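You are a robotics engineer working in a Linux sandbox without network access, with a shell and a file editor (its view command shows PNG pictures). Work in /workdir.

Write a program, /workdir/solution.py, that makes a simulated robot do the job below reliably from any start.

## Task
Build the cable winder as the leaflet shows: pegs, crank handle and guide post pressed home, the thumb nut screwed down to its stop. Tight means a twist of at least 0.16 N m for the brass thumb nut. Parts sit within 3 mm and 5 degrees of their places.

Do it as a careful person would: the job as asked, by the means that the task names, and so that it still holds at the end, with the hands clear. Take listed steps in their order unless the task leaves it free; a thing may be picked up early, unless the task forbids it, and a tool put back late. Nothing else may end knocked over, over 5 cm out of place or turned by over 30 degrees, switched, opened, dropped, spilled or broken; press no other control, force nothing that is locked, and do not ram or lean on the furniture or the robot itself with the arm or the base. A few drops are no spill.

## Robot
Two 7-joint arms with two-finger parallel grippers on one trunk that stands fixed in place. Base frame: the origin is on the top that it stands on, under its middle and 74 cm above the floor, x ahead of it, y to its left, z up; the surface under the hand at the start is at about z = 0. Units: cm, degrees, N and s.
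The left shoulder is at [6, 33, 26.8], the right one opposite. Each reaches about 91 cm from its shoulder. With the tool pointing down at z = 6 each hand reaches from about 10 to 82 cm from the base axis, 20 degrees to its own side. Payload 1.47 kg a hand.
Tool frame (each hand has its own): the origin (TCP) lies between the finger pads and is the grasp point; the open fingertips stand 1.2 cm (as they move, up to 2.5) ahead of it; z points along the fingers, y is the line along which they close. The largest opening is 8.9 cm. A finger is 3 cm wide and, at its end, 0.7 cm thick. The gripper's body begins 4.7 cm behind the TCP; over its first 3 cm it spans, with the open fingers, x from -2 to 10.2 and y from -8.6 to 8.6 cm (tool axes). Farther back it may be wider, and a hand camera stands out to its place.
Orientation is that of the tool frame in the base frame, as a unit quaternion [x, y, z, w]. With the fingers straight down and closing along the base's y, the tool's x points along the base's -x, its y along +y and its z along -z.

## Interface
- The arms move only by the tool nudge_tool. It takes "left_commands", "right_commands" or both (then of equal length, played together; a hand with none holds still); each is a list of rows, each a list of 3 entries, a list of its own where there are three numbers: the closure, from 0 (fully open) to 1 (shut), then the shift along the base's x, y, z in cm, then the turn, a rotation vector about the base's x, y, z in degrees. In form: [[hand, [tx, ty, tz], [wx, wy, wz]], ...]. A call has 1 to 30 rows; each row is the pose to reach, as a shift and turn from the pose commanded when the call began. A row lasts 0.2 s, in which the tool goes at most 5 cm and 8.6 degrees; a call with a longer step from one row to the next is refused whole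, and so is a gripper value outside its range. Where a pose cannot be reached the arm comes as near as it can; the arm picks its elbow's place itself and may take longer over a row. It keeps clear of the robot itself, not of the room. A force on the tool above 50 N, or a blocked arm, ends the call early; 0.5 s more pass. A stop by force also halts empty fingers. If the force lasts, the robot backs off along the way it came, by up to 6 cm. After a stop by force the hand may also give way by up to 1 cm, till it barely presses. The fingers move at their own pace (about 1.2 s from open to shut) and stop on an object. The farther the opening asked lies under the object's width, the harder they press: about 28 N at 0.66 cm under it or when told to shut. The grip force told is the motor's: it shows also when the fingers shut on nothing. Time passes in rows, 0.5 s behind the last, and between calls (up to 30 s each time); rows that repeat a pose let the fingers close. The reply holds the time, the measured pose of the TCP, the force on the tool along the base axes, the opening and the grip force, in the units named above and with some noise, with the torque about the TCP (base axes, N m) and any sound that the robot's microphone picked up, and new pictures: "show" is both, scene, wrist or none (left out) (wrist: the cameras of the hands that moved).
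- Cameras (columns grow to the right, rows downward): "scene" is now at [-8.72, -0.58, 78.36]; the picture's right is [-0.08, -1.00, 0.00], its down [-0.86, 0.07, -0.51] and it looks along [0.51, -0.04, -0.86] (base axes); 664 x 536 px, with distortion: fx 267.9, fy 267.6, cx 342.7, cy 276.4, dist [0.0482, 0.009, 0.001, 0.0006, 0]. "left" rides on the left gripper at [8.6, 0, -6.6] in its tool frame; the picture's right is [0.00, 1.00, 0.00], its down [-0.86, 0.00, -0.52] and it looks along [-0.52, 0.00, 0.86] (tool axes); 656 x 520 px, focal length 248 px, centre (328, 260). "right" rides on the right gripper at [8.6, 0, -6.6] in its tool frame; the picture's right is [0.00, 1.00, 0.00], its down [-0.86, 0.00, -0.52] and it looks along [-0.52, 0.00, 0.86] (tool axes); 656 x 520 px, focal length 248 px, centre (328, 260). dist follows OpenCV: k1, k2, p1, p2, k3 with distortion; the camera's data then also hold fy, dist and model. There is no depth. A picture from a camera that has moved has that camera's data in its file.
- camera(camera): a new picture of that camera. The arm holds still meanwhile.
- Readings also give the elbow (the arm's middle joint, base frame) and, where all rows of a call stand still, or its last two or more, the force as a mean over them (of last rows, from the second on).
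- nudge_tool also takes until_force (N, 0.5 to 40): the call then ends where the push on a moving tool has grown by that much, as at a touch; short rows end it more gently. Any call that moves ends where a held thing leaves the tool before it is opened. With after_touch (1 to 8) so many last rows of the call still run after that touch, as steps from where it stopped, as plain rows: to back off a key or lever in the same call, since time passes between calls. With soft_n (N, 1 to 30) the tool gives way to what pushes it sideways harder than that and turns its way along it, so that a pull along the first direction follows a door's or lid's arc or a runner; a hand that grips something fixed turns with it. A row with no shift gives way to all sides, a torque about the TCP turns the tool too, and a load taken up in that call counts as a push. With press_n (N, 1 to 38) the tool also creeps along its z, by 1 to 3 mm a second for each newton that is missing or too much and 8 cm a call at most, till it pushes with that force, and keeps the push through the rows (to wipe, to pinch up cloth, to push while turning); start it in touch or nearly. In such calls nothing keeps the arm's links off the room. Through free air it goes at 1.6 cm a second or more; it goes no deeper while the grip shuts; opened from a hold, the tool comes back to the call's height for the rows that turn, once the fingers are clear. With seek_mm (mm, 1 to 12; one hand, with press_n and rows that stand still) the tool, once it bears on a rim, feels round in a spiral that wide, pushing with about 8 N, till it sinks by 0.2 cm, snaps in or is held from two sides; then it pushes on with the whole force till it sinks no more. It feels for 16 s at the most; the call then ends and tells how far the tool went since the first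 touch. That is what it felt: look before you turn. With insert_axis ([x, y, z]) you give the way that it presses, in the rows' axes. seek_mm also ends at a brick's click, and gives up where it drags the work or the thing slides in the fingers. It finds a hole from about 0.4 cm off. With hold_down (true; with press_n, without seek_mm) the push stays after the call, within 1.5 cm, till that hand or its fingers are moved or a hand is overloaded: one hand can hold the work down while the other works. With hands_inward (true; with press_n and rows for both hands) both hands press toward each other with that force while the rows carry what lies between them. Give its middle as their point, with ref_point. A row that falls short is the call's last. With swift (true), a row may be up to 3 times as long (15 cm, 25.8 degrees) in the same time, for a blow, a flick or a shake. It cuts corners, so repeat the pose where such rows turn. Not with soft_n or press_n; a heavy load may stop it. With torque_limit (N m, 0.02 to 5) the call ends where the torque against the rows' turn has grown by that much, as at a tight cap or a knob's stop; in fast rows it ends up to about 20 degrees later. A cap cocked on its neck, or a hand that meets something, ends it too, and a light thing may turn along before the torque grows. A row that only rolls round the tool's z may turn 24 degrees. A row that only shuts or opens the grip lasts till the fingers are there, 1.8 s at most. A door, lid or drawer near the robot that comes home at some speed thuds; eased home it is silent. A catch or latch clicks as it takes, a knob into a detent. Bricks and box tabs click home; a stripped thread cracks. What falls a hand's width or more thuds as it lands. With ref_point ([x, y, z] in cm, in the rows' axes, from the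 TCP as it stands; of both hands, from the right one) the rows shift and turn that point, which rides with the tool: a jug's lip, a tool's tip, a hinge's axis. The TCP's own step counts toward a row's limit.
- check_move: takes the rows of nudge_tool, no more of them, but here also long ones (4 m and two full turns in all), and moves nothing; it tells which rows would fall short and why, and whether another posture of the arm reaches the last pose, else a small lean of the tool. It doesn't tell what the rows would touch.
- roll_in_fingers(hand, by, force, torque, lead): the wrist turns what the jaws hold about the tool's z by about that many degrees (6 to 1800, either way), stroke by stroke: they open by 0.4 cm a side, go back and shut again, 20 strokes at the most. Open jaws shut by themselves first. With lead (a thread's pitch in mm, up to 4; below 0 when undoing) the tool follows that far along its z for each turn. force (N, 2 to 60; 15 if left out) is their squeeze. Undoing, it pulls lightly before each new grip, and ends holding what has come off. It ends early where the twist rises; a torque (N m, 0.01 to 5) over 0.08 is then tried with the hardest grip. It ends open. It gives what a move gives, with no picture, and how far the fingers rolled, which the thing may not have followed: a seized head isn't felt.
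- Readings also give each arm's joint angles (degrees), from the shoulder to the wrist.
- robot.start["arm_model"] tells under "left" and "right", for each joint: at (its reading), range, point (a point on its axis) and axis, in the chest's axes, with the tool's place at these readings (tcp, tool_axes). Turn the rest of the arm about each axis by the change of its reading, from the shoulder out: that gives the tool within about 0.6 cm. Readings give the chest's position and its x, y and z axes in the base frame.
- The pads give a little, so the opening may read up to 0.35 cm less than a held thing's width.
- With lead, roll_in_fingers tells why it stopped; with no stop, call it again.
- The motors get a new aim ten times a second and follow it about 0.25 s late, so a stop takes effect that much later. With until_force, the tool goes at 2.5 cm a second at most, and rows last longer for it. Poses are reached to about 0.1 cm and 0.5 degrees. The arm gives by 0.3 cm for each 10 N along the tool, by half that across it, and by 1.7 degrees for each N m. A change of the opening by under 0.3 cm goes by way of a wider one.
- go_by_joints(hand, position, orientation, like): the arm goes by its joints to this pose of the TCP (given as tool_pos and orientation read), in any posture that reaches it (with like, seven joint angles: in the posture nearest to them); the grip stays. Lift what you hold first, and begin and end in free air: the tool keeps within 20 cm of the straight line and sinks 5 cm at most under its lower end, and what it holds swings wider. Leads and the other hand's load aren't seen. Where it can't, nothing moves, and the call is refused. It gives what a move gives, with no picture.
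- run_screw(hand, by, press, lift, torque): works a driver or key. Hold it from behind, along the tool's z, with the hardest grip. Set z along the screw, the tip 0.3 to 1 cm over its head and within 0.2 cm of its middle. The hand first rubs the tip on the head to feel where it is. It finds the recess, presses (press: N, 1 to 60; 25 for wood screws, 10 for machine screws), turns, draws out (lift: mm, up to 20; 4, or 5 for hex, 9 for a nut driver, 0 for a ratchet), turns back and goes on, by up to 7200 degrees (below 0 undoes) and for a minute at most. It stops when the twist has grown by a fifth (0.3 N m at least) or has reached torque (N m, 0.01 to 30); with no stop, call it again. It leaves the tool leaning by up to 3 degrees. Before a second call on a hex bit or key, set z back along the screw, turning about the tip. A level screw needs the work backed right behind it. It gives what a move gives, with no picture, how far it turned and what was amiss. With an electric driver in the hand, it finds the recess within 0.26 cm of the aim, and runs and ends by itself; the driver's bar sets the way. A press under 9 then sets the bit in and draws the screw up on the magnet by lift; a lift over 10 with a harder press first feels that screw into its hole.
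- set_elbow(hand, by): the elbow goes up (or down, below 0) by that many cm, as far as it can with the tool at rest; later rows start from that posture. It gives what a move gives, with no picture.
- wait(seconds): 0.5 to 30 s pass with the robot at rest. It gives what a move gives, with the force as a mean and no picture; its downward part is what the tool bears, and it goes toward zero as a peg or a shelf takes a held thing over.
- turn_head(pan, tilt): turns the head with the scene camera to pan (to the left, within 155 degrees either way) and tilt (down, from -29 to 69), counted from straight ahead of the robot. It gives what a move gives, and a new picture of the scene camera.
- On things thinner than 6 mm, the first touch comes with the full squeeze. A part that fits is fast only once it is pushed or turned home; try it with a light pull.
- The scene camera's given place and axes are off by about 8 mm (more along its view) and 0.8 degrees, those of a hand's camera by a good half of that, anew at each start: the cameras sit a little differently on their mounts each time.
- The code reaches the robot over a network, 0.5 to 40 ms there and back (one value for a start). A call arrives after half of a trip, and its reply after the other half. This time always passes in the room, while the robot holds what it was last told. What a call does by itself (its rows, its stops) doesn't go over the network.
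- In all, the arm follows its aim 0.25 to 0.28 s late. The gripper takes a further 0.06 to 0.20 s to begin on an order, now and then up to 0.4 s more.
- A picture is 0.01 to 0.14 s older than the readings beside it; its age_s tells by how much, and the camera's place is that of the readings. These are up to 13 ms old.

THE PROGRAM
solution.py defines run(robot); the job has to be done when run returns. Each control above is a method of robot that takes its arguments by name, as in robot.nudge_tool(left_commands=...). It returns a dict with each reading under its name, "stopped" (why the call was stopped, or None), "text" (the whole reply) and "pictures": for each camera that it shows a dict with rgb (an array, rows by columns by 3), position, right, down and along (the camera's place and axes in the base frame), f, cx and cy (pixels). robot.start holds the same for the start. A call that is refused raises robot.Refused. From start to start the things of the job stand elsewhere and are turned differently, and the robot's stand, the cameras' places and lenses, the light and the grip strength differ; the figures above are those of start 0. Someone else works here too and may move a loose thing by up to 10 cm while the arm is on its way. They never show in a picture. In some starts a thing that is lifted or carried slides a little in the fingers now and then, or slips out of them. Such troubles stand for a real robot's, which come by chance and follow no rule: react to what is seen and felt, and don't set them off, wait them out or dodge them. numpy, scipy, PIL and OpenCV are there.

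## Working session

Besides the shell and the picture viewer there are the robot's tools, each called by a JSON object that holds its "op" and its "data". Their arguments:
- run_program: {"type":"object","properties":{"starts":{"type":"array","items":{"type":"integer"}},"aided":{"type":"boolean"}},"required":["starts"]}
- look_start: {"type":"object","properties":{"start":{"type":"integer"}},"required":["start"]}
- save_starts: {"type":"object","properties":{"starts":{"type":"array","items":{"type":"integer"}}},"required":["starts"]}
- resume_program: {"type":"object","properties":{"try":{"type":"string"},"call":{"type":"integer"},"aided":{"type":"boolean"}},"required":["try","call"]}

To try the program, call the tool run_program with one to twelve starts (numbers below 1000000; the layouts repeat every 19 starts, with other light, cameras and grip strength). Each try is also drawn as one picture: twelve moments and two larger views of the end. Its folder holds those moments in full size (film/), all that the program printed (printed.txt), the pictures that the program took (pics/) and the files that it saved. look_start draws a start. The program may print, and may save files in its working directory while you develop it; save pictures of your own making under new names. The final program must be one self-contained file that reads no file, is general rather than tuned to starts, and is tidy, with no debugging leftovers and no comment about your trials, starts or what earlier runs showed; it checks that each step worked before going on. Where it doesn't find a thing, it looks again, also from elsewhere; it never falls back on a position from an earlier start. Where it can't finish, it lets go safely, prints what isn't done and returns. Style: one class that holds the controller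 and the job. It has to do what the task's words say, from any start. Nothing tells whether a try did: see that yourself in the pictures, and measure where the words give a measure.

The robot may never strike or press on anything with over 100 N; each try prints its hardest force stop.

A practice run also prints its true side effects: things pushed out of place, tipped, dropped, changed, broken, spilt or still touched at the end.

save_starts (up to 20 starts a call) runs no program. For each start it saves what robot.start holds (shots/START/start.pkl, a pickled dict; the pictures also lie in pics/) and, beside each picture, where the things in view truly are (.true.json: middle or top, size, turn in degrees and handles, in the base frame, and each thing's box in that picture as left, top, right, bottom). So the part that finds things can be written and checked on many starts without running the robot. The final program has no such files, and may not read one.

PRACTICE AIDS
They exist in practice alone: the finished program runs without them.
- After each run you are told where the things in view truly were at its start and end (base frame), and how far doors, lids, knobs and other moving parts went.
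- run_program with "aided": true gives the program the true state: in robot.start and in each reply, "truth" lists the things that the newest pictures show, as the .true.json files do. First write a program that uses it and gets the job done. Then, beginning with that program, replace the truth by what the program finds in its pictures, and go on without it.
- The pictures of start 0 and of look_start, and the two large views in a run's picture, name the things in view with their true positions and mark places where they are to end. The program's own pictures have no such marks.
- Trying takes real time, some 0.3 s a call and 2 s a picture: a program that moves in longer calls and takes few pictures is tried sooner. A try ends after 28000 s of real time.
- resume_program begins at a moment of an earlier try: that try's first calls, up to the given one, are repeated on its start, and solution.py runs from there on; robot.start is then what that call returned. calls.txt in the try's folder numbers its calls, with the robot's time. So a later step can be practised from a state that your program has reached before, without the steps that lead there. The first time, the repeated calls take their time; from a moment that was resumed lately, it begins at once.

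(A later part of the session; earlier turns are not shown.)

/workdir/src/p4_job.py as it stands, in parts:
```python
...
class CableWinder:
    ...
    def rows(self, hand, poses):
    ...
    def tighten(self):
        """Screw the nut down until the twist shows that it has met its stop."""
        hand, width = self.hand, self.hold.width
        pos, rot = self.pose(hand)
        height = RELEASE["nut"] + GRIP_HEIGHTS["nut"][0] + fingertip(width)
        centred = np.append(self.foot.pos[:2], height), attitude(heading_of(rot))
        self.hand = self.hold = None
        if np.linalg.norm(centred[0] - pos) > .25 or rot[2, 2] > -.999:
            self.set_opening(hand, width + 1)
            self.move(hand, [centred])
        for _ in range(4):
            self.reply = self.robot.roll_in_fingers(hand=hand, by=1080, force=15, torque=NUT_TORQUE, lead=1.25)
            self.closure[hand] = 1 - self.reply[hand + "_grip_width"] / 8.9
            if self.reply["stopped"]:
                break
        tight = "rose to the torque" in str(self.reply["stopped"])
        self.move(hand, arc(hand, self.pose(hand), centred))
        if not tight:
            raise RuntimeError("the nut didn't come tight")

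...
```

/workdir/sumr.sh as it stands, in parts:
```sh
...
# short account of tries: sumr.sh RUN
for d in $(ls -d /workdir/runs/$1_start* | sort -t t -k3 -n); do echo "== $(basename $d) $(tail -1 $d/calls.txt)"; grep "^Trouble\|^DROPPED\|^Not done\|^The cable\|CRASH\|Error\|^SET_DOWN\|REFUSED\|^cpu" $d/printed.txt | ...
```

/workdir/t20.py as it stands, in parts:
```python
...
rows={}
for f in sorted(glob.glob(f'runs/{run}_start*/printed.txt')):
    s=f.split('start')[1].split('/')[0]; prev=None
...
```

{"op": "run_program", "data": {"starts": [102,103,104,105,106,107,108,109,110,111,112,113]}}

```text
start 102: the program ran to its end; ended at 767 s after 371 calls; force stops 0; side effects: none; picture: runs/030_start102/film.png
truly, at the start (base frame, cm): winder foot middle [29.8, 2.1, 5.8], turned -89.0 degrees; orange bearing ring middle [38.8, 1.1, 0.6], turned 131.0 degrees; blue disc middle [18.8, 19.1, 1.6], turned -73.0 degrees; yellow disc middle [34.6, 20.0, 1.3], turned -33.0 degrees; winding peg middle [38.7, -13.1, 2.7], turned 131.0 degrees; winding peg middle [2.3, -11.3, 2.7], turned 179.0 degrees; winding peg middle [34.6, -25.8, 2.7], turned -31.0 degrees; winding peg middle [38.0, -5.5, 2.7], turned -174.0 degrees; brass thumb nut middle [43.7, -7.6, 0.7], turned -72.0 degrees; red crank handle middle [13.5, -2.1, 2.7], turned 173.0 degrees; black guide post middle [9.1, -9.9, 3.6], turned 161.0 degrees; peg block middle [26.5, -19.5, 0.9], turned -90.0 degrees; cable winder leaflet middle [57.7, -9.6, 13.3], turned -89.0 degrees; light switch rocker middle [68.5, -42.0, 45.3], turned to 7.0 degrees (shut -7.0, open 7.0); black fuse cap middle [36.5, 33.5, 1.3], turned 90.0 degrees; ceramic fuse middle [37.8, 40.5, 2.0], turned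 90.0 degrees
truly, at the end (base frame, cm): winder foot middle [29.8, 2.2, 5.8], turned -89.0 degrees; blue disc middle [29.8, 4.6, 4.6], turned -89.0 degrees; yellow disc middle [29.8, 4.6, 8.9], turned -89.0 degrees; winding peg middle [29.9, 1.6, 5.9], turned 132.0 degrees; winding peg middle [26.8, 4.5, 5.9], turned 123.0 degrees; winding peg middle [32.8, 4.7, 5.9], turned -162.0 degrees; brass thumb nut middle [29.8, 4.6, 10.9], turned -60.0 degrees; red crank handle middle [27.4, 2.1, 10.4], turned -177.0 degrees; black guide post middle [29.9, -3.9, 4.2], turned -168.0 degrees; silver battery charger middle [34.8, 56.0, 3.4], turned 90.0 degrees; green blanking plug middle [34.8, 47.0, 2.4], turned 90.0 degrees; purple cell middle [38.9, 46.5, 3.5], turned -90.0 degrees; plug block middle [37.8, 61.0, 1.8], turned -90.0 degrees; purple cell middle [42.7, 46.5, 3.5], turned 90.0 degrees; ceramic fuse middle [37.8, 40.5, 2.0], turned 90.0 degrees; charging bar leaflet middle [57.8, 59.0, 13.3], turned -90.0 degrees
truly, parts that move: light switch rocker turns from -7 (shut) to 7 (open) degrees: 7 at the start, 7 to 7 on the way, 7 at the end
The ring is mounted.
Trouble: the left hand was stopped in row 9 (left hand): the held thing left the tool; the commanded pose is now the measured one.
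The blue is mounted.
The peg is mounted.
The peg is mounted.
The peg is mounted.
The peg is mounted.
The yellow is mounted.
The nut is mounted.
The handle is mounted.
The post is mounted.
The cable winder is built.

start 103: the program ran to its end; ended at 719 s after 325 calls; force stops 0; side effects: none; picture: runs/030_start103/film.png
truly, at the start (base frame, cm): winder foot middle [24.4, 1.9, 5.8], turned -83.0 degrees; orange bearing ring middle [36.0, -11.0, 0.6], turned -154.0 degrees; blue disc middle [18.0, 20.5, 1.6], turned 42.0 degrees; yellow disc middle [35.0, 22.6, 1.3], turned 137.0 degrees; winding peg middle [38.9, 4.1, 2.7], turned 89.0 degrees; winding peg middle [41.3, -23.9, 2.7], turned 86.0 degrees; winding peg middle [9.3, 4.4, 2.7], turned 159.0 degrees; winding peg middle [43.1, -14.9, 2.7], turned -85.0 degrees; brass thumb nut middle [10.2, -10.6, 0.7], turned 87.0 degrees; red crank handle middle [14.5, -14.2, 2.7], turned -118.0 degrees; black guide post middle [20.8, -30.7, 3.6], turned 140.0 degrees; cable winder leaflet middle [57.2, 0.7, 13.3], turned -91.0 degrees; peg block middle [26.5, -19.5, 0.9], turned -90.0 degrees; black fuse cap middle [36.5, 33.5, 1.3], turned 90.0 degrees; ceramic fuse middle [37.8, 40.5, 2.0], turned 90.0 degrees
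truly, at the end (base frame, cm): winder foot middle [24.3, 1.9, 5.8], turned -83.0 degrees; blue disc middle [24.1, 4.3, 4.6], turned 7.0 degrees; yellow disc middle [24.1, 4.3, 8.9], turned -83.0 degrees; winding peg middle [24.5, 1.4, 5.9], turned 64.0 degrees; winding peg middle [23.7, 7.3, 5.9], turned 138.0 degrees; winding peg middle [21.1, 4.0, 5.9], turned -87.0 degrees; winding peg middle [27.1, 4.7, 5.9], turned -53.0 degrees; brass thumb nut middle [24.1, 4.3, 10.9], turned 104.0 degrees; red crank handle middle [22.0, 1.7, 10.4], turned -101.0 degrees; black guide post middle [25.1, -4.0, 4.2], turned 101.0 degrees; silver battery charger middle [34.8, 56.0, 3.4], turned 90.0 degrees; green blanking plug middle [34.8, 47.0, 2.4], turned 90.0 degrees; purple cell middle [38.9, 46.5, 3.5], turned -90.0 degrees; plug block middle [37.8, 61.0, 1.8], turned -90.0 degrees; purple cell middle [42.7, 46.5, 3.5], turned 90.0 degrees; charging bar leaflet middle [57.9, 59.0, 13.3], turned -90.0 degrees
The ring is mounted.
The blue is mounted.
The peg is mounted.
The peg is mounted.
The peg is mounted.
The peg is mounted.
The yellow is mounted.
The nut is mounted.
The handle is mounted.
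The post is mounted.
The cable winder is built.

start 104: the program ran to its end; ended at 970 s after 459 calls; force stops 0; side effects: none; picture: runs/030_start104/film.png
truly, at the start (base frame, cm): winder foot middle [12.9, 2.8, 5.8], turned -98.0 degrees; orange bearing ring middle [35.5, -12.2, 0.6], turned 77.0 degrees; blue disc middle [41.9, 5.2, 1.6], turned 29.0 degrees; yellow disc middle [29.4, 18.2, 1.3], turned 173.0 degrees; winding peg middle [29.5, -12.7, 2.7], turned 21.0 degrees; winding peg middle [48.6, -13.5, 2.7], turned -56.0 degrees; winding peg middle [49.0, -19.2, 2.7], turned -99.0 degrees; winding peg middle [11.1, -16.7, 2.7], turned 168.0 degrees; brass thumb nut middle [46.4, -31.4, 0.7], turned -82.0 degrees; red crank handle middle [17.2, -13.7, 2.7], turned -133.0 degrees; black guide post middle [23.1, -12.2, 3.6], turned -40.0 degrees; peg block middle [31.5, -24.5, 0.9], turned -90.0 degrees; cable winder leaflet middle [61.9, -8.8, 13.3], turned -89.0 degrees; black fuse cap middle [41.5, 28.5, 1.3], turned 90.0 degrees
truly, at the end (base frame, cm): winder foot middle [12.9, 2.8, 5.8], turned -98.0 degrees; blue disc middle [13.3, 5.2, 4.6], turned -9.0 degrees; yellow disc middle [13.3, 5.2, 8.9], turned -98.0 degrees; winding peg middle [16.3, 4.7, 5.9], turned 15.0 degrees; winding peg middle [12.9, 2.2, 5.9], turned 143.0 degrees; brass thumb nut middle [13.3, 5.1, 10.9], turned -5.0 degrees; red crank handle middle [10.5, 3.1, 10.4], turned -135.0 degrees; black guide post middle [12.2, -3.3, 4.2], turned -49.0 degrees; silver battery charger middle [39.8, 51.0, 3.4], turned 90.0 degrees; plug block middle [42.8, 56.0, 1.8], turned -90.0 degrees; green blanking plug middle [39.8, 42.0, 2.4], turned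 90.0 degrees; purple cell middle [43.9, 41.5, 3.5], turned -90.0 degrees; purple cell middle [47.7, 41.5, 3.5], turned 90.0 degrees; ceramic fuse middle [42.8, 35.5, 2.0], turned 90.0 degrees; charging bar leaflet middle [62.8, 54.0, 13.3], turned -90.0 degrees; black fuse cap middle [41.5, 28.5, 1.3], turned 90.0 degrees
The ring is mounted.
The blue is mounted.
The peg is mounted.
The peg is mounted.
Trouble: the right hand was stopped in row 19 (right hand): the held thing left the tool; the commanded pose is now the measured one.
Trouble: the right hand fell short.
The peg is mounted.
The peg is mounted.
The yellow is mounted.
The nut is mounted.
The handle is mounted.
The post is mounted.
The cable winder is built.

start 105: the program ran to its end; ended at 720 s after 335 calls; force stops 0; side effects: none; picture: runs/030_start105/film.png
truly, at the start (base frame, cm): winder foot middle [16.9, -1.0, 5.8], turned -146.0 degrees; orange bearing ring middle [38.9, -5.2, 0.6], turned -59.0 degrees; blue disc middle [16.3, 22.3, 1.6], turned 82.0 degrees; yellow disc middle [30.1, 14.8, 1.3], turned 111.0 degrees; winding peg middle [44.4, -18.2, 2.7], turned 100.0 degrees; winding peg middle [11.3, -14.1, 2.7], turned -15.0 degrees; winding peg middle [28.5, -5.4, 2.7], turned -4.0 degrees; winding peg middle [15.7, -19.0, 2.7], turned 25.0 degrees; brass thumb nut middle [29.8, 4.9, 0.7], turned 49.0 degrees; red crank handle middle [11.3, -20.6, 2.7], turned -42.0 degrees; black guide post middle [38.0, -15.2, 3.6], turned -145.0 degrees; cable winder leaflet middle [55.4, 6.2, 13.3], turned -93.0 degrees; black fuse cap middle [36.5, 33.5, 1.3], turned 90.0 degrees; ceramic fuse middle [37.8, 40.5, 2.0], turned 90.0 degrees; peg block middle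 [26.5, -19.5, 0.9], turned -90.0 degrees; purple cell middle [42.7, 46.5, 3.5], turned 90.0 degrees
truly, at the end (base frame, cm): winder foot middle [16.9, -1.0, 5.8], turned -146.0 degrees; blue disc middle [18.9, 0.3, 4.6], turned 33.0 degrees; yellow disc middle [18.9, 0.3, 8.9], turned -147.0 degrees; winding peg middle [20.6, -2.2, 5.9], turned 4.0 degrees; winding peg middle [16.4, -1.3, 5.9], turned -20.0 degrees; winding peg middle [21.5, 2.0, 5.9], turned 32.0 degrees; brass thumb nut middle [18.9, 0.3, 10.9], turned 62.0 degrees; red crank handle middle [15.6, 1.0, 10.4], turned 176.0 degrees; black guide post middle [12.0, -4.4, 4.2], turned -95.0 degrees; silver battery charger middle [34.8, 56.0, 3.4], turned 90.0 degrees; green blanking plug middle [34.8, 47.0, 2.4], turned 90.0 degrees; purple cell middle [38.9, 46.5, 3.5], turned -90.0 degrees; plug block middle [37.8, 61.0, 1.8], turned -90.0 degrees; purple cell middle [42.7, 46.5, 3.5], turned 90.0 degrees; charging bar leaflet middle [57.9, 59.0, 13.3], turned -90.0 degrees; black fuse cap middle [36.5, 33.5, 1.3], turned 90.0 degrees
The ring is mounted.
The blue is mounted.
The peg is mounted.
The peg is mounted.
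The peg is mounted.
The peg is mounted.
The yellow is mounted.
The nut is mounted.
The handle is mounted.
The post is mounted.
The cable winder is built.

start 106: the program ran to its end; ended at 872 s after 422 calls; force stops 0; side effects: none; picture: runs/030_start106/film.png
truly, at the start (base frame, cm): winder foot middle [18.9, 0.1, 5.8], turned 12.0 degrees; orange bearing ring middle [34.2, 8.6, 0.6], turned -123.0 degrees; blue disc middle [24.3, 14.1, 1.6], turned -9.0 degrees; yellow disc middle [38.1, 19.1, 1.3], turned -100.0 degrees; winding peg middle [40.7, 10.4, 2.7], turned -95.0 degrees; winding peg middle [31.7, -29.0, 2.7], turned 108.0 degrees; winding peg middle [18.0, -9.4, 2.7], turned 44.0 degrees; winding peg middle [32.3, 0.3, 2.7], turned -145.0 degrees; brass thumb nut middle [43.1, 0.0, 0.7], turned -179.0 degrees; red crank handle middle [7.5, -15.5, 2.7], turned -74.0 degrees; black guide post middle [11.3, -20.2, 3.6], turned 110.0 degrees; cable winder leaflet middle [57.0, 4.9, 13.3], turned -90.0 degrees; peg block middle [26.5, -19.5, 0.9], turned -90.0 degrees; black fuse cap middle [36.5, 33.5, 1.3], turned 90.0 degrees; ceramic fuse middle [37.8, 40.5, 2.0], turned 90.0 degrees
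truly, at the end (base frame, cm): winder foot middle [18.9, 0.1, 5.8], turned 12.0 degrees; blue disc middle [16.5, -0.4, 4.6], turned -79.0 degrees; yellow disc middle [16.5, -0.4, 8.9], turned 12.0 degrees; winding peg middle [17.1, -3.3, 5.9], turned -130.0 degrees; winding peg middle [13.6, -1.0, 5.9], turned -175.0 degrees; winding peg middle [15.9, 2.5, 5.9], turned 64.0 degrees; winding peg middle [19.4, 0.2, 5.9], turned -159.0 degrees; brass thumb nut middle [16.5, -0.4, 10.9], turned 157.0 degrees; red crank handle middle [19.4, -2.3, 10.3], turned -41.0 degrees; black guide post middle [24.8, 1.4, 4.2], turned 135.0 degrees; silver battery charger middle [34.8, 56.0, 3.4], turned 90.0 degrees; green blanking plug middle [34.8, 47.0, 2.4], turned 90.0 degrees; purple cell middle [38.9, 46.5, 3.5], turned -90.0 degrees; plug block middle [37.8, 61.0, 1.8], turned -90.0 degrees; purple cell middle [42.7, 46.5, 3.5], turned 90.0 degrees; charging bar leaflet middle [57.8, 59.0, 13.3], turned -90.0 degrees
The ring is mounted.
The blue is mounted.
The peg is mounted.
The peg is mounted.
Trouble: the left hand was stopped in row 10 (left hand): the held thing left the tool; the commanded pose is now the measured one.
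The peg is mounted.
The peg is mounted.
Trouble: the yellow isn't where it was.
The yellow is mounted.
The nut is mounted.
The handle is mounted.
The post is mounted.
The cable winder is built.

start 107: the program ran to its end; ended at 718 s after 332 calls; force stops 0; side effects: none; picture: runs/030_start107/film.png
truly, at the start (base frame, cm): winder foot middle [28.3, -3.0, 5.8], turned -74.0 degrees; orange bearing ring middle [45.2, -20.9, 0.6], turned -149.0 degrees; blue disc middle [21.6, 16.4, 1.6], turned -61.0 degrees; yellow disc middle [46.0, 19.7, 1.3], turned 95.0 degrees; winding peg middle [32.5, 8.5, 2.7], turned 127.0 degrees; winding peg middle [17.7, -27.8, 2.7], turned -43.0 degrees; winding peg middle [43.7, 9.6, 2.7], turned -48.0 degrees; winding peg middle [40.2, -2.7, 2.7], turned -122.0 degrees; brass thumb nut middle [46.1, -8.2, 0.7], turned -100.0 degrees; red crank handle middle [26.7, -36.0, 2.7], turned -102.0 degrees; black guide post middle [40.7, -32.0, 3.6], turned -42.0 degrees; black fuse cap middle [41.5, 28.5, 1.3], turned 90.0 degrees; ceramic fuse middle [42.8, 35.5, 2.0], turned 90.0 degrees; purple cell middle [43.9, 41.5, 3.5], turned -90.0 degrees; purple cell middle [47.7, 41.5, 3.5], turned 90.0 degrees; green blanking plug middle [39.8, 42.0, 2.4], turned 90.0 degrees
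truly, at the end (base frame, cm): winder foot middle [28.3, -3.0, 5.8], turned -74.0 degrees; blue disc middle [27.7, -0.6, 4.6], turned -73.0 degrees; yellow disc middle [27.7, -0.6, 8.9], turned -73.0 degrees; winding peg middle [30.6, 0.3, 5.9], turned 113.0 degrees; winding peg middle [24.9, -1.5, 5.9], turned 60.0 degrees; winding peg middle [26.9, 2.2, 5.9], turned -43.0 degrees; winding peg middle [28.6, -3.5, 5.9], turned -123.0 degrees; brass thumb nut middle [27.7, -0.7, 10.9], turned -118.0 degrees; red crank handle middle [26.1, -3.7, 10.4], turned -150.0 degrees; black guide post middle [30.0, -8.7, 4.2], turned 4.0 degrees; silver battery charger middle [39.8, 51.0, 3.4], turned 90.0 degrees; plug block middle [42.8, 56.0, 1.8], turned -90.0 degrees; green blanking plug middle [39.8, 42.0, 2.4], turned 90.0 degrees; purple cell middle [43.9, 41.5, 3.5], turned -90.0 degrees; purple cell middle [47.7, 41.5, 3.5], turned 90.0 degrees; charging bar leaflet middle [62.8, 54.0, 13.3], turned -90.0 degrees
The ring is mounted.
The blue is mounted.
The peg is mounted.
The peg is mounted.
The peg is mounted.
The peg is mounted.
The yellow is mounted.
The nut is mounted.
The handle is mounted.
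The post is mounted.
The cable winder is built.

start 108: the program ran to its end; ended at 782 s after 370 calls; force stops 0; side effects: none; picture: runs/030_start108/film.png
truly, at the start (base frame, cm): winder foot middle [25.1, -1.7, 5.8], turned -85.0 degrees; orange bearing ring middle [10.6, 2.5, 0.6], turned 106.0 degrees; blue disc middle [17.2, 21.0, 1.6], turned 112.0 degrees; yellow disc middle [36.1, 24.4, 1.3], turned -107.0 degrees; winding peg middle [14.7, -11.1, 2.7], turned 174.0 degrees; winding peg middle [26.5, -31.5, 2.7], turned 42.0 degrees; winding peg middle [39.0, -16.6, 2.7], turned -52.0 degrees; brass thumb nut middle [27.0, 15.7, 0.7], turned 78.0 degrees; red crank handle middle [11.8, 8.8, 2.7], turned 32.0 degrees; black guide post middle [9.9, -15.2, 3.6], turned 100.0 degrees; peg block middle [26.5, -19.5, 0.9], turned -90.0 degrees; black fuse cap middle [36.5, 33.5, 1.3], turned 90.0 degrees; cable winder leaflet middle [58.2, 6.3, 13.3], turned -90.0 degrees; ceramic fuse middle [37.8, 40.5, 2.0], turned 90.0 degrees; purple cell middle [38.9, 46.5, 3.5], turned -90.0 degrees; green blanking plug middle [34.8, 47.0, 2.4], turned 90.0 degrees
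truly, at the end (base frame, cm): winder foot middle [25.0, -1.7, 5.8], turned -85.0 degrees; blue disc middle [24.9, 0.7, 4.6], turned 96.0 degrees; yellow disc middle [24.8, 0.7, 8.9], turned -84.0 degrees; winding peg middle [25.2, -2.3, 5.9], turned -166.0 degrees; winding peg middle [27.8, 1.1, 5.9], turned 92.0 degrees; winding peg middle [21.9, 0.4, 5.9], turned 17.0 degrees; brass thumb nut middle [24.8, 0.7, 10.9], turned 81.0 degrees; red crank handle middle [22.7, -1.9, 10.4], turned 7.0 degrees; black guide post middle [25.6, -7.6, 4.2], turned 29.0 degrees; silver battery charger middle [34.8, 56.0, 3.4], turned 90.0 degrees; green blanking plug middle [34.8, 47.0, 2.4], turned 90.0 degrees; purple cell middle [38.9, 46.5, 3.5], turned -90.0 degrees; plug block middle [37.8, 61.0, 1.8], turned -90.0 degrees; purple cell middle [42.7, 46.5, 3.5], turned 90.0 degrees; ceramic fuse middle [37.8, 40.5, 2.0], turned 90.0 degrees; charging bar leaflet middle [57.8, 59.0, 13.3], turned -90.0 degrees
The ring is mounted.
The blue is mounted.
The peg is mounted.
The peg is mounted.
The peg is mounted.
The peg is mounted.
Trouble: the yellow isn't where it was.
The yellow is mounted.
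The nut is mounted.
The handle is mounted.
The post is mounted.
The cable winder is built.

start 109: the program ran to its end; ended at 687 s after 319 calls; force stops 0; side effects: none; picture: runs/030_start109/film.png
truly, at the start (base frame, cm): winder foot middle [28.7, -5.0, 5.8], turned -87.0 degrees; orange bearing ring middle [42.8, 4.7, 0.6], turned 150.0 degrees; blue disc middle [30.4, 16.2, 1.6], turned -64.0 degrees; yellow disc middle [44.5, 16.7, 1.3], turned -114.0 degrees; winding peg middle [19.5, -11.9, 2.7], turned 143.0 degrees; winding peg middle [22.6, -18.5, 2.7], turned -18.0 degrees; winding peg middle [16.4, -27.0, 2.7], turned -59.0 degrees; winding peg middle [11.4, -15.8, 2.7], turned -50.0 degrees; brass thumb nut middle [40.6, -7.4, 0.7], turned 14.0 degrees; red crank handle middle [41.2, -21.4, 2.7], turned -143.0 degrees; black guide post middle [41.6, -15.5, 3.6], turned 165.0 degrees; cable winder leaflet middle [62.4, -4.0, 13.3], turned -90.0 degrees; peg block middle [31.5, -24.5, 0.9], turned -90.0 degrees; light switch rocker middle [73.5, -47.0, 45.3], turned to 7.0 degrees (shut -7.0, open 7.0); black fuse cap middle [41.5, 28.5, 1.3], turned 90.0 degrees
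truly, at the end (base frame, cm): winder foot middle [28.7, -5.0, 5.8], turned -87.0 degrees; blue disc middle [28.6, -2.6, 4.6], turned -87.0 degrees; yellow disc middle [28.6, -2.6, 8.9], turned -86.0 degrees; winding peg middle [28.8, -5.6, 5.9], turned 161.0 degrees; winding peg middle [31.6, -2.4, 5.9], turned 3.0 degrees; winding peg middle [28.4, 0.4, 5.9], turned -23.0 degrees; winding peg middle [25.6, -2.8, 5.9], turned -48.0 degrees; brass thumb nut middle [28.6, -2.6, 10.9], turned 35.0 degrees; red crank handle middle [26.4, -5.1, 10.4], turned -142.0 degrees; black guide post middle [29.0, -11.0, 4.2], turned -177.0 degrees; silver battery charger middle [39.8, 51.0, 3.4], turned 90.0 degrees; plug block middle [42.8, 56.0, 1.8], turned -90.0 degrees; green blanking plug middle [39.8, 42.0, 2.4], turned 90.0 degrees; purple cell middle [43.9, 41.5, 3.5], turned -90.0 degrees; purple cell middle [47.7, 41.5, 3.5], turned 90.0 degrees; ceramic fuse middle [42.8, 35.5, 2.0], turned 90.0 degrees
truly, parts that move: light switch rocker turns from -7 (shut) to 7 (open) degrees: 7 at the start, 7 to 7 on the way, 7 at the end
The ring is mounted.
The blue is mounted.
The peg is mounted.
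The peg is mounted.
The peg is mounted.
The peg is mounted.
The yellow is mounted.
The nut is mounted.
The handle is mounted.
The post is mounted.
The cable winder is built.

start 110: the program ran to its end; ended at 867 s after 405 calls; force stops 0; side effects: none; picture: runs/030_start110/film.png
truly, at the start (base frame, cm): winder foot middle [26.3, 2.1, 5.8], turned -89.0 degrees; orange bearing ring middle [15.6, -2.9, 0.6], turned 60.0 degrees; blue disc middle [9.8, 19.9, 1.6], turned 58.0 degrees; yellow disc middle [29.6, 20.5, 1.3], turned 115.0 degrees; winding peg middle [34.2, -6.9, 2.7], turned 165.0 degrees; winding peg middle [27.7, -29.8, 0.7], turned -179.0 degrees; winding peg middle [8.6, -18.7, 2.7], turned -176.0 degrees; winding peg middle [14.1, -15.4, 2.7], turned -161.0 degrees; brass thumb nut middle [35.8, -1.6, 0.7], turned 71.0 degrees; red crank handle middle [40.1, -18.8, 2.7], turned 42.0 degrees; black guide post middle [7.9, -5.0, 3.6], turned -58.0 degrees; cable winder leaflet middle [56.7, 2.7, 13.3], turned -90.0 degrees; black fuse cap middle [36.5, 33.5, 1.3], turned 90.0 degrees; peg block middle [26.5, -19.5, 0.9], turned -90.0 degrees; ceramic fuse middle [37.8, 40.5, 2.0], turned 90.0 degrees; purple cell middle [38.9, 46.5, 3.5], turned -90.0 degrees
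truly, at the end (base frame, cm): winder foot middle [26.3, 2.1, 5.8], turned -89.0 degrees; blue disc middle [26.2, 4.5, 4.6], turned 89.0 degrees; yellow disc middle [26.3, 4.5, 8.9], turned -89.0 degrees; winding peg middle [26.3, 1.6, 5.9], turned 179.0 degrees; winding peg middle [23.3, 4.6, 5.8], turned -24.0 degrees; winding peg middle [26.3, 7.5, 5.9], turned -164.0 degrees; winding peg middle [29.3, 4.5, 5.9], turned -128.0 degrees; brass thumb nut middle [26.2, 4.5, 10.9], turned 67.0 degrees; red crank handle middle [23.9, 2.1, 10.4], turned 90.0 degrees; black guide post middle [26.4, -3.9, 4.2], turned -87.0 degrees; silver battery charger middle [34.8, 56.0, 3.4], turned 90.0 degrees; green blanking plug middle [34.8, 47.0, 2.4], turned 90.0 degrees; purple cell middle [38.9, 46.5, 3.5], turned -90.0 degrees; plug block middle [37.8, 61.0, 1.8], turned -90.0 degrees; purple cell middle [42.7, 46.5, 3.5], turned 90.0 degrees; ceramic fuse middle [37.8, 40.5, 2.0], turned 90.0 degrees
The ring is mounted.
The blue is mounted.
Trouble: the peg isn't seen at its seat.
The peg is mounted.
The peg is mounted.
The peg is mounted.
Trouble: the yellow isn't where it was.
The yellow is mounted.
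The nut is mounted.
The handle is mounted.
The post is mounted.
The cable winder is built.

start 111: the program ran to its end; ended at 759 s after 350 calls; force stops 0; side effects: none; picture: runs/030_start111/film.png
truly, at the start (base frame, cm): winder foot middle [16.9, 3.4, 5.8], turned 152.0 degrees; orange bearing ring middle [30.1, 1.6, 0.6], turned 88.0 degrees; blue disc middle [23.4, 23.4, 1.6], turned 171.0 degrees; yellow disc middle [38.0, 14.8, 1.3], turned -89.0 degrees; winding peg middle [8.5, -19.3, 2.7], turned -56.0 degrees; winding peg middle [38.1, -2.2, 2.7], turned -8.0 degrees; winding peg middle [42.6, -28.6, 2.7], turned 89.0 degrees; winding peg middle [13.5, -27.2, 2.7], turned 49.0 degrees; brass thumb nut middle [33.2, -6.5, 0.7], turned -126.0 degrees; red crank handle middle [37.5, -23.3, 2.7], turned -179.0 degrees; black guide post middle [34.4, -0.2, 3.6], turned -3.0 degrees; cable winder leaflet middle [55.3, -4.0, 13.3], turned -92.0 degrees; black fuse cap middle [36.5, 33.5, 1.3], turned 90.0 degrees; peg block middle [26.5, -19.5, 0.9], turned -90.0 degrees; ceramic fuse middle [37.8, 40.5, 2.0], turned 90.0 degrees; purple cell middle [42.7, 46.5, 3.5], turned 90.0 degrees
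truly, at the end (base frame, cm): winder foot middle [16.9, 3.5, 5.8], turned 151.0 degrees; blue disc middle [19.1, 2.3, 4.6], turned 150.0 degrees; yellow disc middle [19.0, 2.3, 8.9], turned 151.0 degrees; winding peg middle [21.7, 0.8, 5.9], turned -16.0 degrees; winding peg middle [16.5, 3.8, 5.9], turned 170.0 degrees; winding peg middle [17.6, -0.3, 5.9], turned 109.0 degrees; brass thumb nut middle [19.0, 2.3, 10.9], turned -144.0 degrees; red crank handle middle [18.1, 5.6, 10.4], turned -113.0 degrees; black guide post middle [11.7, 6.4, 4.2], turned 27.0 degrees; silver battery charger middle [34.8, 56.0, 3.4], turned 90.0 degrees; green blanking plug middle [34.8, 47.0, 2.4], turned 90.0 degrees; purple cell middle [38.9, 46.5, 3.5], turned -90.0 degrees; plug block middle [37.8, 61.0, 1.8], turned -90.0 degrees; purple cell middle [42.7, 46.5, 3.5], turned 90.0 degrees; charging bar leaflet middle [57.8, 59.0, 13.3], turned -90.0 degrees; black fuse cap middle [36.5, 33.5, 1.3], turned 90.0 degrees
truly, parts that move: light switch rocker turns from -7 (shut) to 7 (open) degrees: 7 at the start, 7 to 7 on the way, 7 at the end
The ring is mounted.
The blue is mounted.
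The peg is mounted.
The peg is mounted.
The peg is mounted.
The peg is mounted.
The yellow is mounted.
The nut is mounted.
The handle is mounted.
The post is mounted.
The cable winder is built.

start 112: the program ran to its end; ended at 868 s after 413 calls; force stops 0; side effects: none; picture: runs/030_start112/film.png
truly, at the start (base frame, cm): winder foot middle [30.2, -0.7, 5.8], turned -162.0 degrees; orange bearing ring middle [31.5, 14.5, 0.6], turned 67.0 degrees; blue disc middle [12.5, 17.1, 1.6], turned 75.0 degrees; yellow disc middle [35.9, 23.9, 1.3], turned -85.0 degrees; winding peg middle [39.9, -12.0, 2.7], turned 17.0 degrees; winding peg middle [26.6, -30.0, 2.7], turned 139.0 degrees; winding peg middle [49.8, -23.8, 2.7], turned 106.0 degrees; winding peg middle [33.1, -9.9, 0.7], turned 1.0 degrees; brass thumb nut middle [44.4, -3.8, 0.7], turned -95.0 degrees; red crank handle middle [16.5, -18.1, 2.7], turned -90.0 degrees; black guide post middle [15.4, -21.8, 3.6], turned -178.0 degrees; cable winder leaflet middle [61.3, 6.1, 13.3], turned -95.0 degrees; peg block middle [31.5, -19.5, 0.9], turned -90.0 degrees; black fuse cap middle [41.5, 33.5, 1.3], turned 90.0 degrees; ceramic fuse middle [42.8, 40.5, 2.0], turned 90.0 degrees; purple cell middle [43.9, 46.5, 3.5], turned -90.0 degrees
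truly, at the end (base frame, cm): winder foot middle [30.2, -0.7, 5.8], turned -162.0 degrees; blue disc middle [32.5, 0.0, 4.6], turned 18.0 degrees; yellow disc middle [32.5, 0.0, 8.9], turned -162.0 degrees; winding peg middle [35.4, 1.0, 5.9], turned 34.0 degrees; winding peg middle [33.4, -2.8, 5.9], turned 138.0 degrees; winding peg middle [31.6, 2.9, 5.9], turned 155.0 degrees; winding peg middle [29.7, -0.9, 5.9], turned 3.0 degrees; brass thumb nut middle [32.5, 0.0, 10.9], turned -102.0 degrees; red crank handle middle [29.5, 1.6, 10.4], turned -36.0 degrees; black guide post middle [24.5, -2.5, 4.2], turned -86.0 degrees; silver battery charger middle [39.8, 56.0, 3.4], turned 90.0 degrees; green blanking plug middle [39.8, 47.0, 2.4], turned 90.0 degrees; purple cell middle [43.9, 46.5, 3.5], turned -90.0 degrees; plug block middle [42.8, 61.0, 1.8], turned -90.0 degrees; purple cell middle [47.7, 46.5, 3.5], turned 90.0 degrees; black fuse cap middle [41.5, 33.5, 1.3], turned 90.0 degrees
The ring is mounted.
Trouble: the left hand was stopped in row 10 (left hand): the held thing left the tool; the commanded pose is now the measured one.
The blue is mounted.
The peg is mounted.
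The peg is mounted.
The peg is mounted.
The peg is mounted.
The yellow is mounted.
The nut is mounted.
The handle is mounted.
The post is mounted.
The cable winder is built.

start 113: the program ran to its end; ended at 713 s after 322 calls; force stops 0; side effects: none; picture: runs/030_start113/film.png
truly, at the start (base frame, cm): winder foot middle [30.6, -4.4, 5.8], turned -2.0 degrees; orange bearing ring middle [43.5, -10.4, 0.6], turned 83.0 degrees; blue disc middle [24.8, 11.0, 1.6], turned 161.0 degrees; yellow disc middle [38.0, 12.3, 1.3], turned -19.0 degrees; winding peg middle [46.9, -5.3, 2.7], turned -84.0 degrees; winding peg middle [27.9, -12.7, 2.7], turned -55.0 degrees; winding peg middle [18.2, -19.2, 2.7], turned 177.0 degrees; winding peg middle [46.1, -31.2, 2.7], turned 125.0 degrees; brass thumb nut middle [37.4, -14.0, 0.7], turned 65.0 degrees; red crank handle middle [28.9, -24.4, 3.5], turned 105.0 degrees; black guide post middle [31.6, -12.6, 3.6], turned 14.0 degrees; cable winder leaflet middle [62.2, -2.2, 13.3], turned -88.0 degrees; peg block middle [31.5, -24.5, 0.9], turned -90.0 degrees; black fuse cap middle [41.5, 28.5, 1.3], turned 90.0 degrees; ceramic fuse middle [42.8, 35.5, 2.0], turned 90.0 degrees; purple cell middle [43.9, 41.5, 3.5], turned -90.0 degrees
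truly, at the end (base frame, cm): winder foot middle [30.6, -4.4, 5.8], turned -2.0 degrees; blue disc middle [28.2, -4.3, 4.6], turned 177.0 degrees; yellow disc middle [28.2, -4.3, 8.9], turned -3.0 degrees; winding peg middle [31.2, -4.4, 5.9], turned -100.0 degrees; winding peg middle [25.2, -4.1, 5.9], turned -76.0 degrees; winding peg middle [28.0, -7.3, 5.9], turned -172.0 degrees; winding peg middle [28.3, -1.3, 5.9], turned -177.0 degrees; brass thumb nut middle [28.2, -4.3, 10.9], turned 65.0 degrees; red crank handle middle [30.4, -6.8, 10.4], turned 125.0 degrees; black guide post middle [36.6, -4.6, 4.2], turned 56.0 degrees; silver battery charger middle [39.8, 51.0, 3.4], turned 90.0 degrees; plug block middle [42.8, 56.0, 1.8], turned -90.0 degrees; green blanking plug middle [39.8, 42.0, 2.4], turned 90.0 degrees; purple cell middle [43.9, 41.5, 3.5], turned -90.0 degrees; purple cell middle [47.7, 41.5, 3.5], turned 90.0 degrees; ceramic fuse middle [42.8, 35.5, 2.0], turned 90.0 degrees
The ring is mounted.
The blue is mounted.
The peg is mounted.
The peg is mounted.
The peg is mounted.
The peg is mounted.
The yellow is mounted.
The nut is mounted.
The handle is mounted.
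The post is mounted.
The cable winder is built.
```

```bash
cd /workdir && cmp solution.py runs/030_start104/solution.py && echo same; ls runs/030_start104 runs/030_start104/film; ls runs/030_start104/pics | tail -8
```

```text
same
runs/030_start104:
calls.txt
film
film.png
pics
printed.txt
solution.py

runs/030_start104/film:
00_0s.png
01_31s.png
02_74s.png
03_122s.png
04_158s.png
05_201s.png
06_254s.png
07_322s.png
08_437s.png
09_611s.png
10_828s.png
11_970s.png
485_left.json
485_left.png
489_left.json
489_left.png
492_left.json
492_left.png
501_left.json
501_left.png
```

View /workdir/runs/030_start104/film.png

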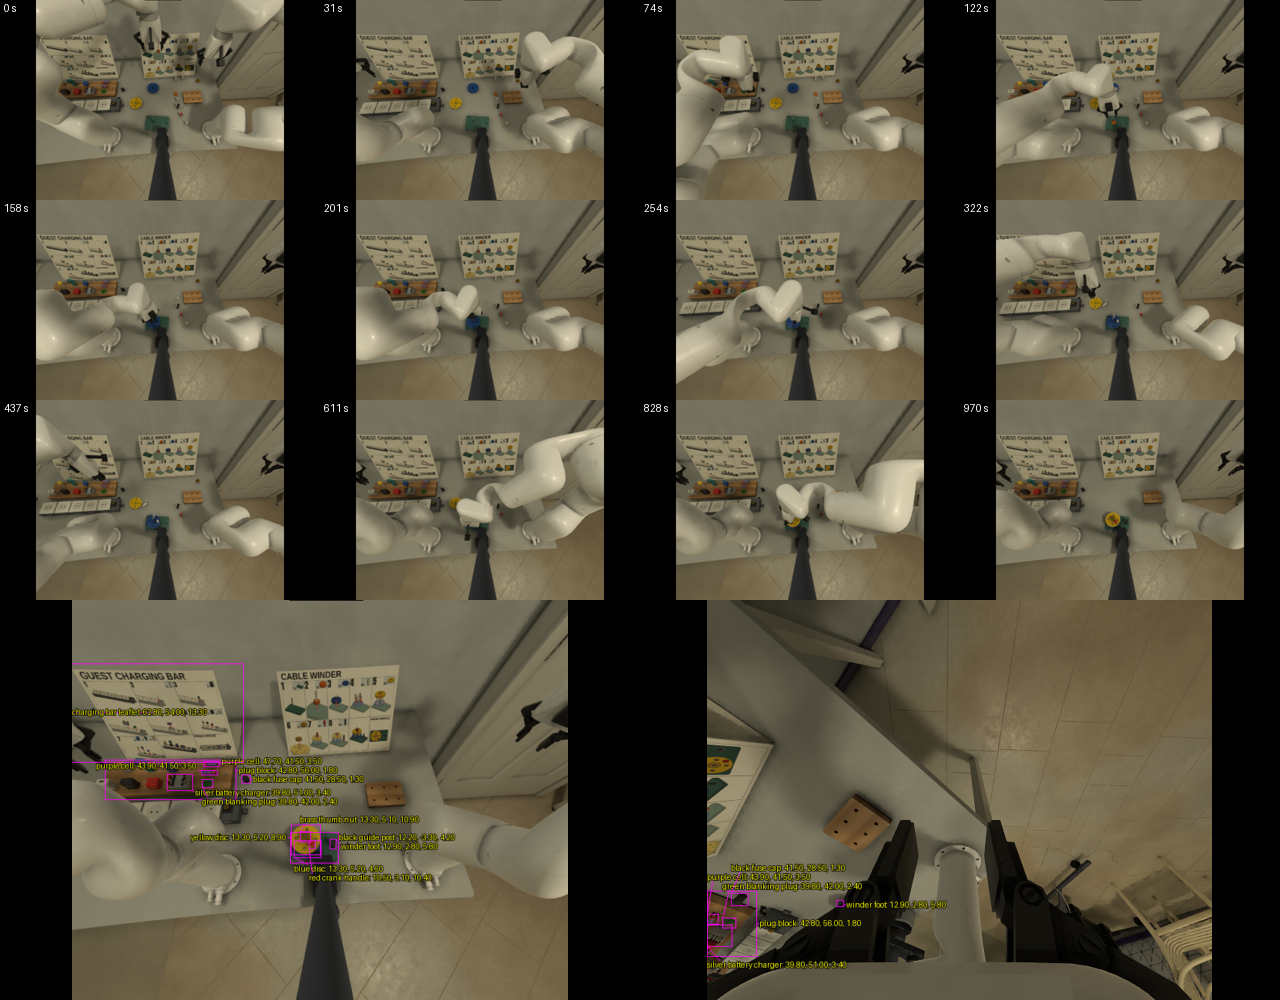

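```bash
cd /workdir && cat > mont.py <<'EOF'
"""per try: the winder just before the yellow disc goes on, with the yellow disc on, and at the end"""
import sys,glob,json,re,cv2,numpy as np
run=sys.argv[1]; tiles=[]
for d in sorted(glob.glob(f'runs/{run}_start*'),key=lambda d:int(d.split('start')[1])):
    calls=[l.split() for l in open(d+'/calls.txt')]
    pics=sorted(p for p in glob.glob(d+'/pics/*.png') if 'scene' not in p)
    num=lambda p:int(p.split('/')[-1].split('_')[0])
    pics.sort(key=num)
    roll=next((int(c[0]) for c in calls if c[-1]=='roll_in_fingers'),None)
    if roll is None: continue
    before=[p for p in pics if num(p)<roll]
    row=[]
    for p in (before[-12],before[-6],pics[-1]):
        im=cv2.imread(p); h,w=im.shape[:2]
        im=im[h//2-140:h//2+110,w//2-105:w//2+105].copy()
        im=np.clip(im*(150/np.percentile(im,85)),0,255).astype(np.uint8)
        cv2.putText(im,d.split('start')[1]+' '+str(num(p)),(3,14),0,.5,(255,255,255),1); row.append(im)
    tiles.append(np.hstack(row))
while len(tiles)%3: tiles.append(tiles[0]*0)
cv2.imwrite(f'v/mont_{run}.png',np.vstack([np.hstack(tiles[i:i+3]) for i in range(0,len(tiles),3)]))
EOF
python3 mont.py 030
```

```text
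(no output)
```

View /workdir/v/mont_030.png

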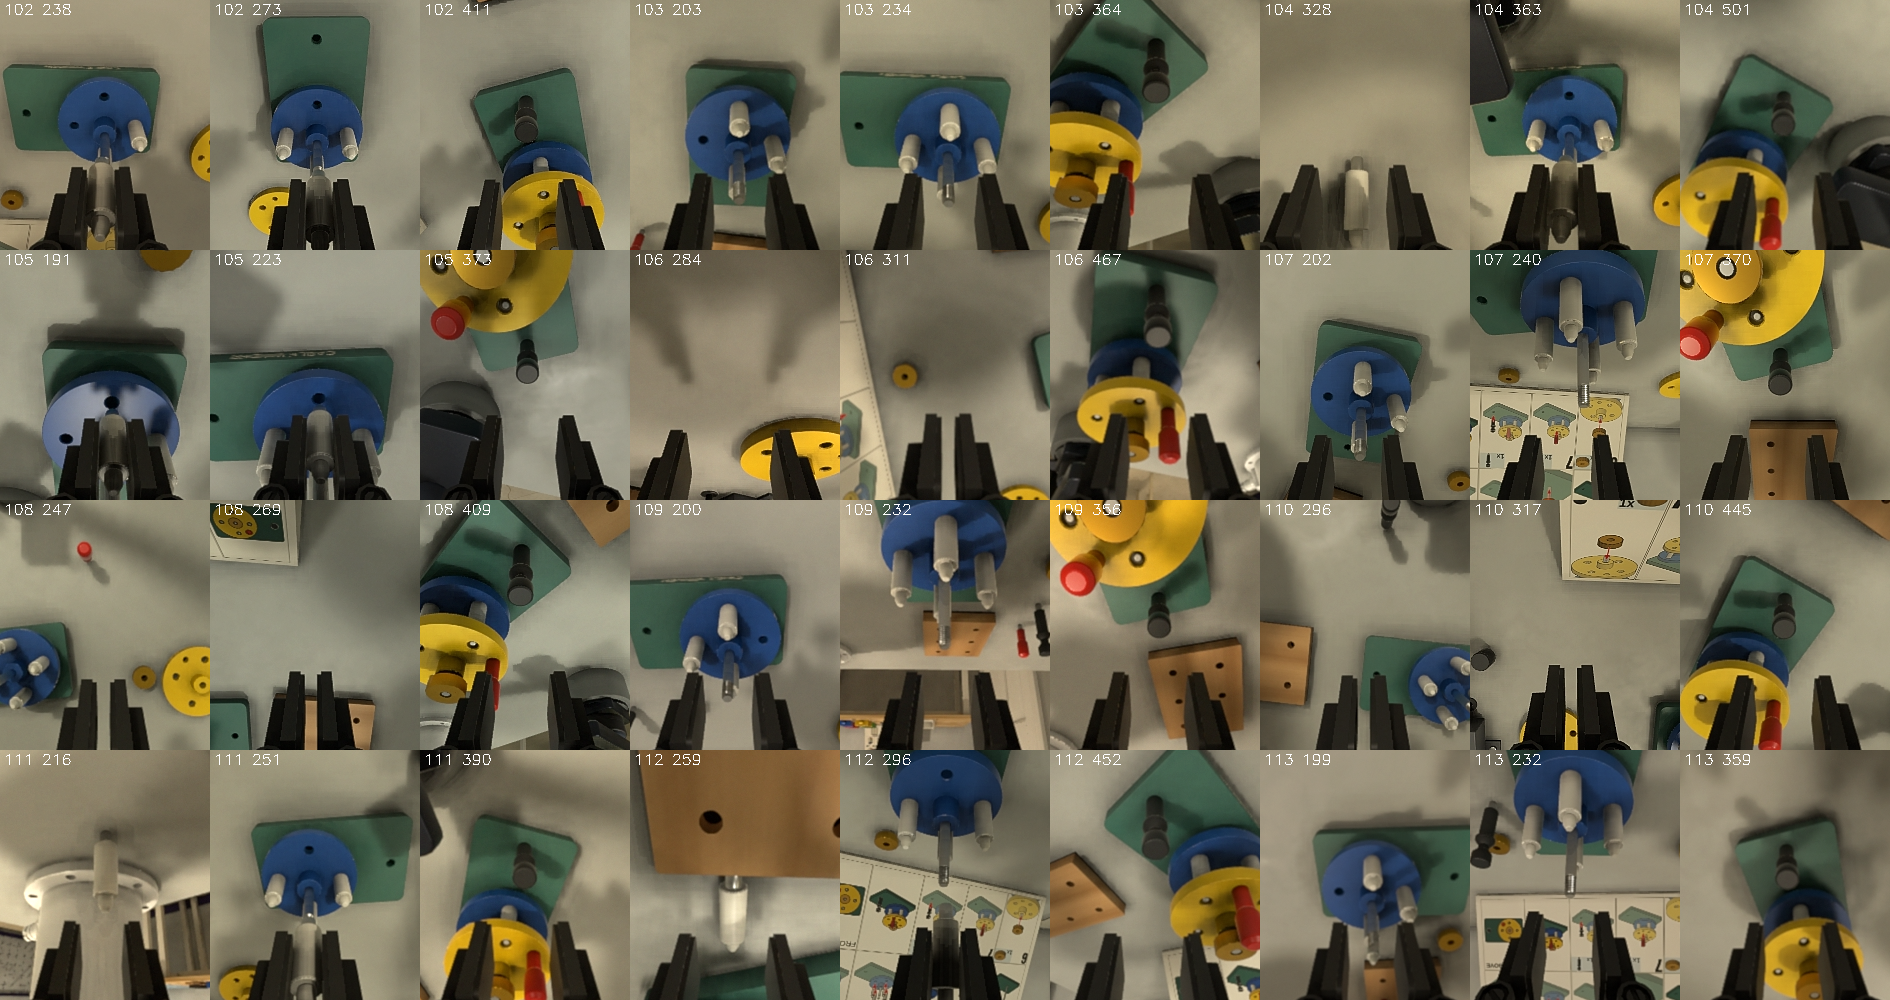

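```bash
cd /workdir && cat > mont.py <<'EOF'
"""per try: pictures counted from the end: after the last peg, after the yellow disc, after the nut, at the end"""
import sys,glob,cv2,numpy as np
run=sys.argv[1]; rows=[]
for arg in sys.argv[2:]:
    start,*idx=arg.split(':'); idx=[-int(i) for i in idx] or [-25,-19,-13,-7]
    num=lambda p:int(p.split('/')[-1].split('_')[0])
    pics=sorted((p for p in glob.glob(f'runs/{run}_start{start}/pics/*.png') if 'scene' not in p),key=num)
    row=[]
    for i in idx:
        im=cv2.imread(pics[i]); h,w=im.shape[:2]
        im=im[h//2-230:h//2+130,w//2-200:w//2+200].copy()
        im=np.clip(im*(160/np.percentile(im,85)),0,255).astype(np.uint8)
        cv2.putText(im,f'{start} {num(pics[i])}',(3,14),0,.5,(255,255,255),1); row.append(im)
    rows.append(np.hstack(row))
cv2.imwrite(f'v/mont_{run}.png',np.vstack(rows))
EOF
python3 mont.py 030 104 105 108:33:19:13:7 111
```

```text
(no output)
```

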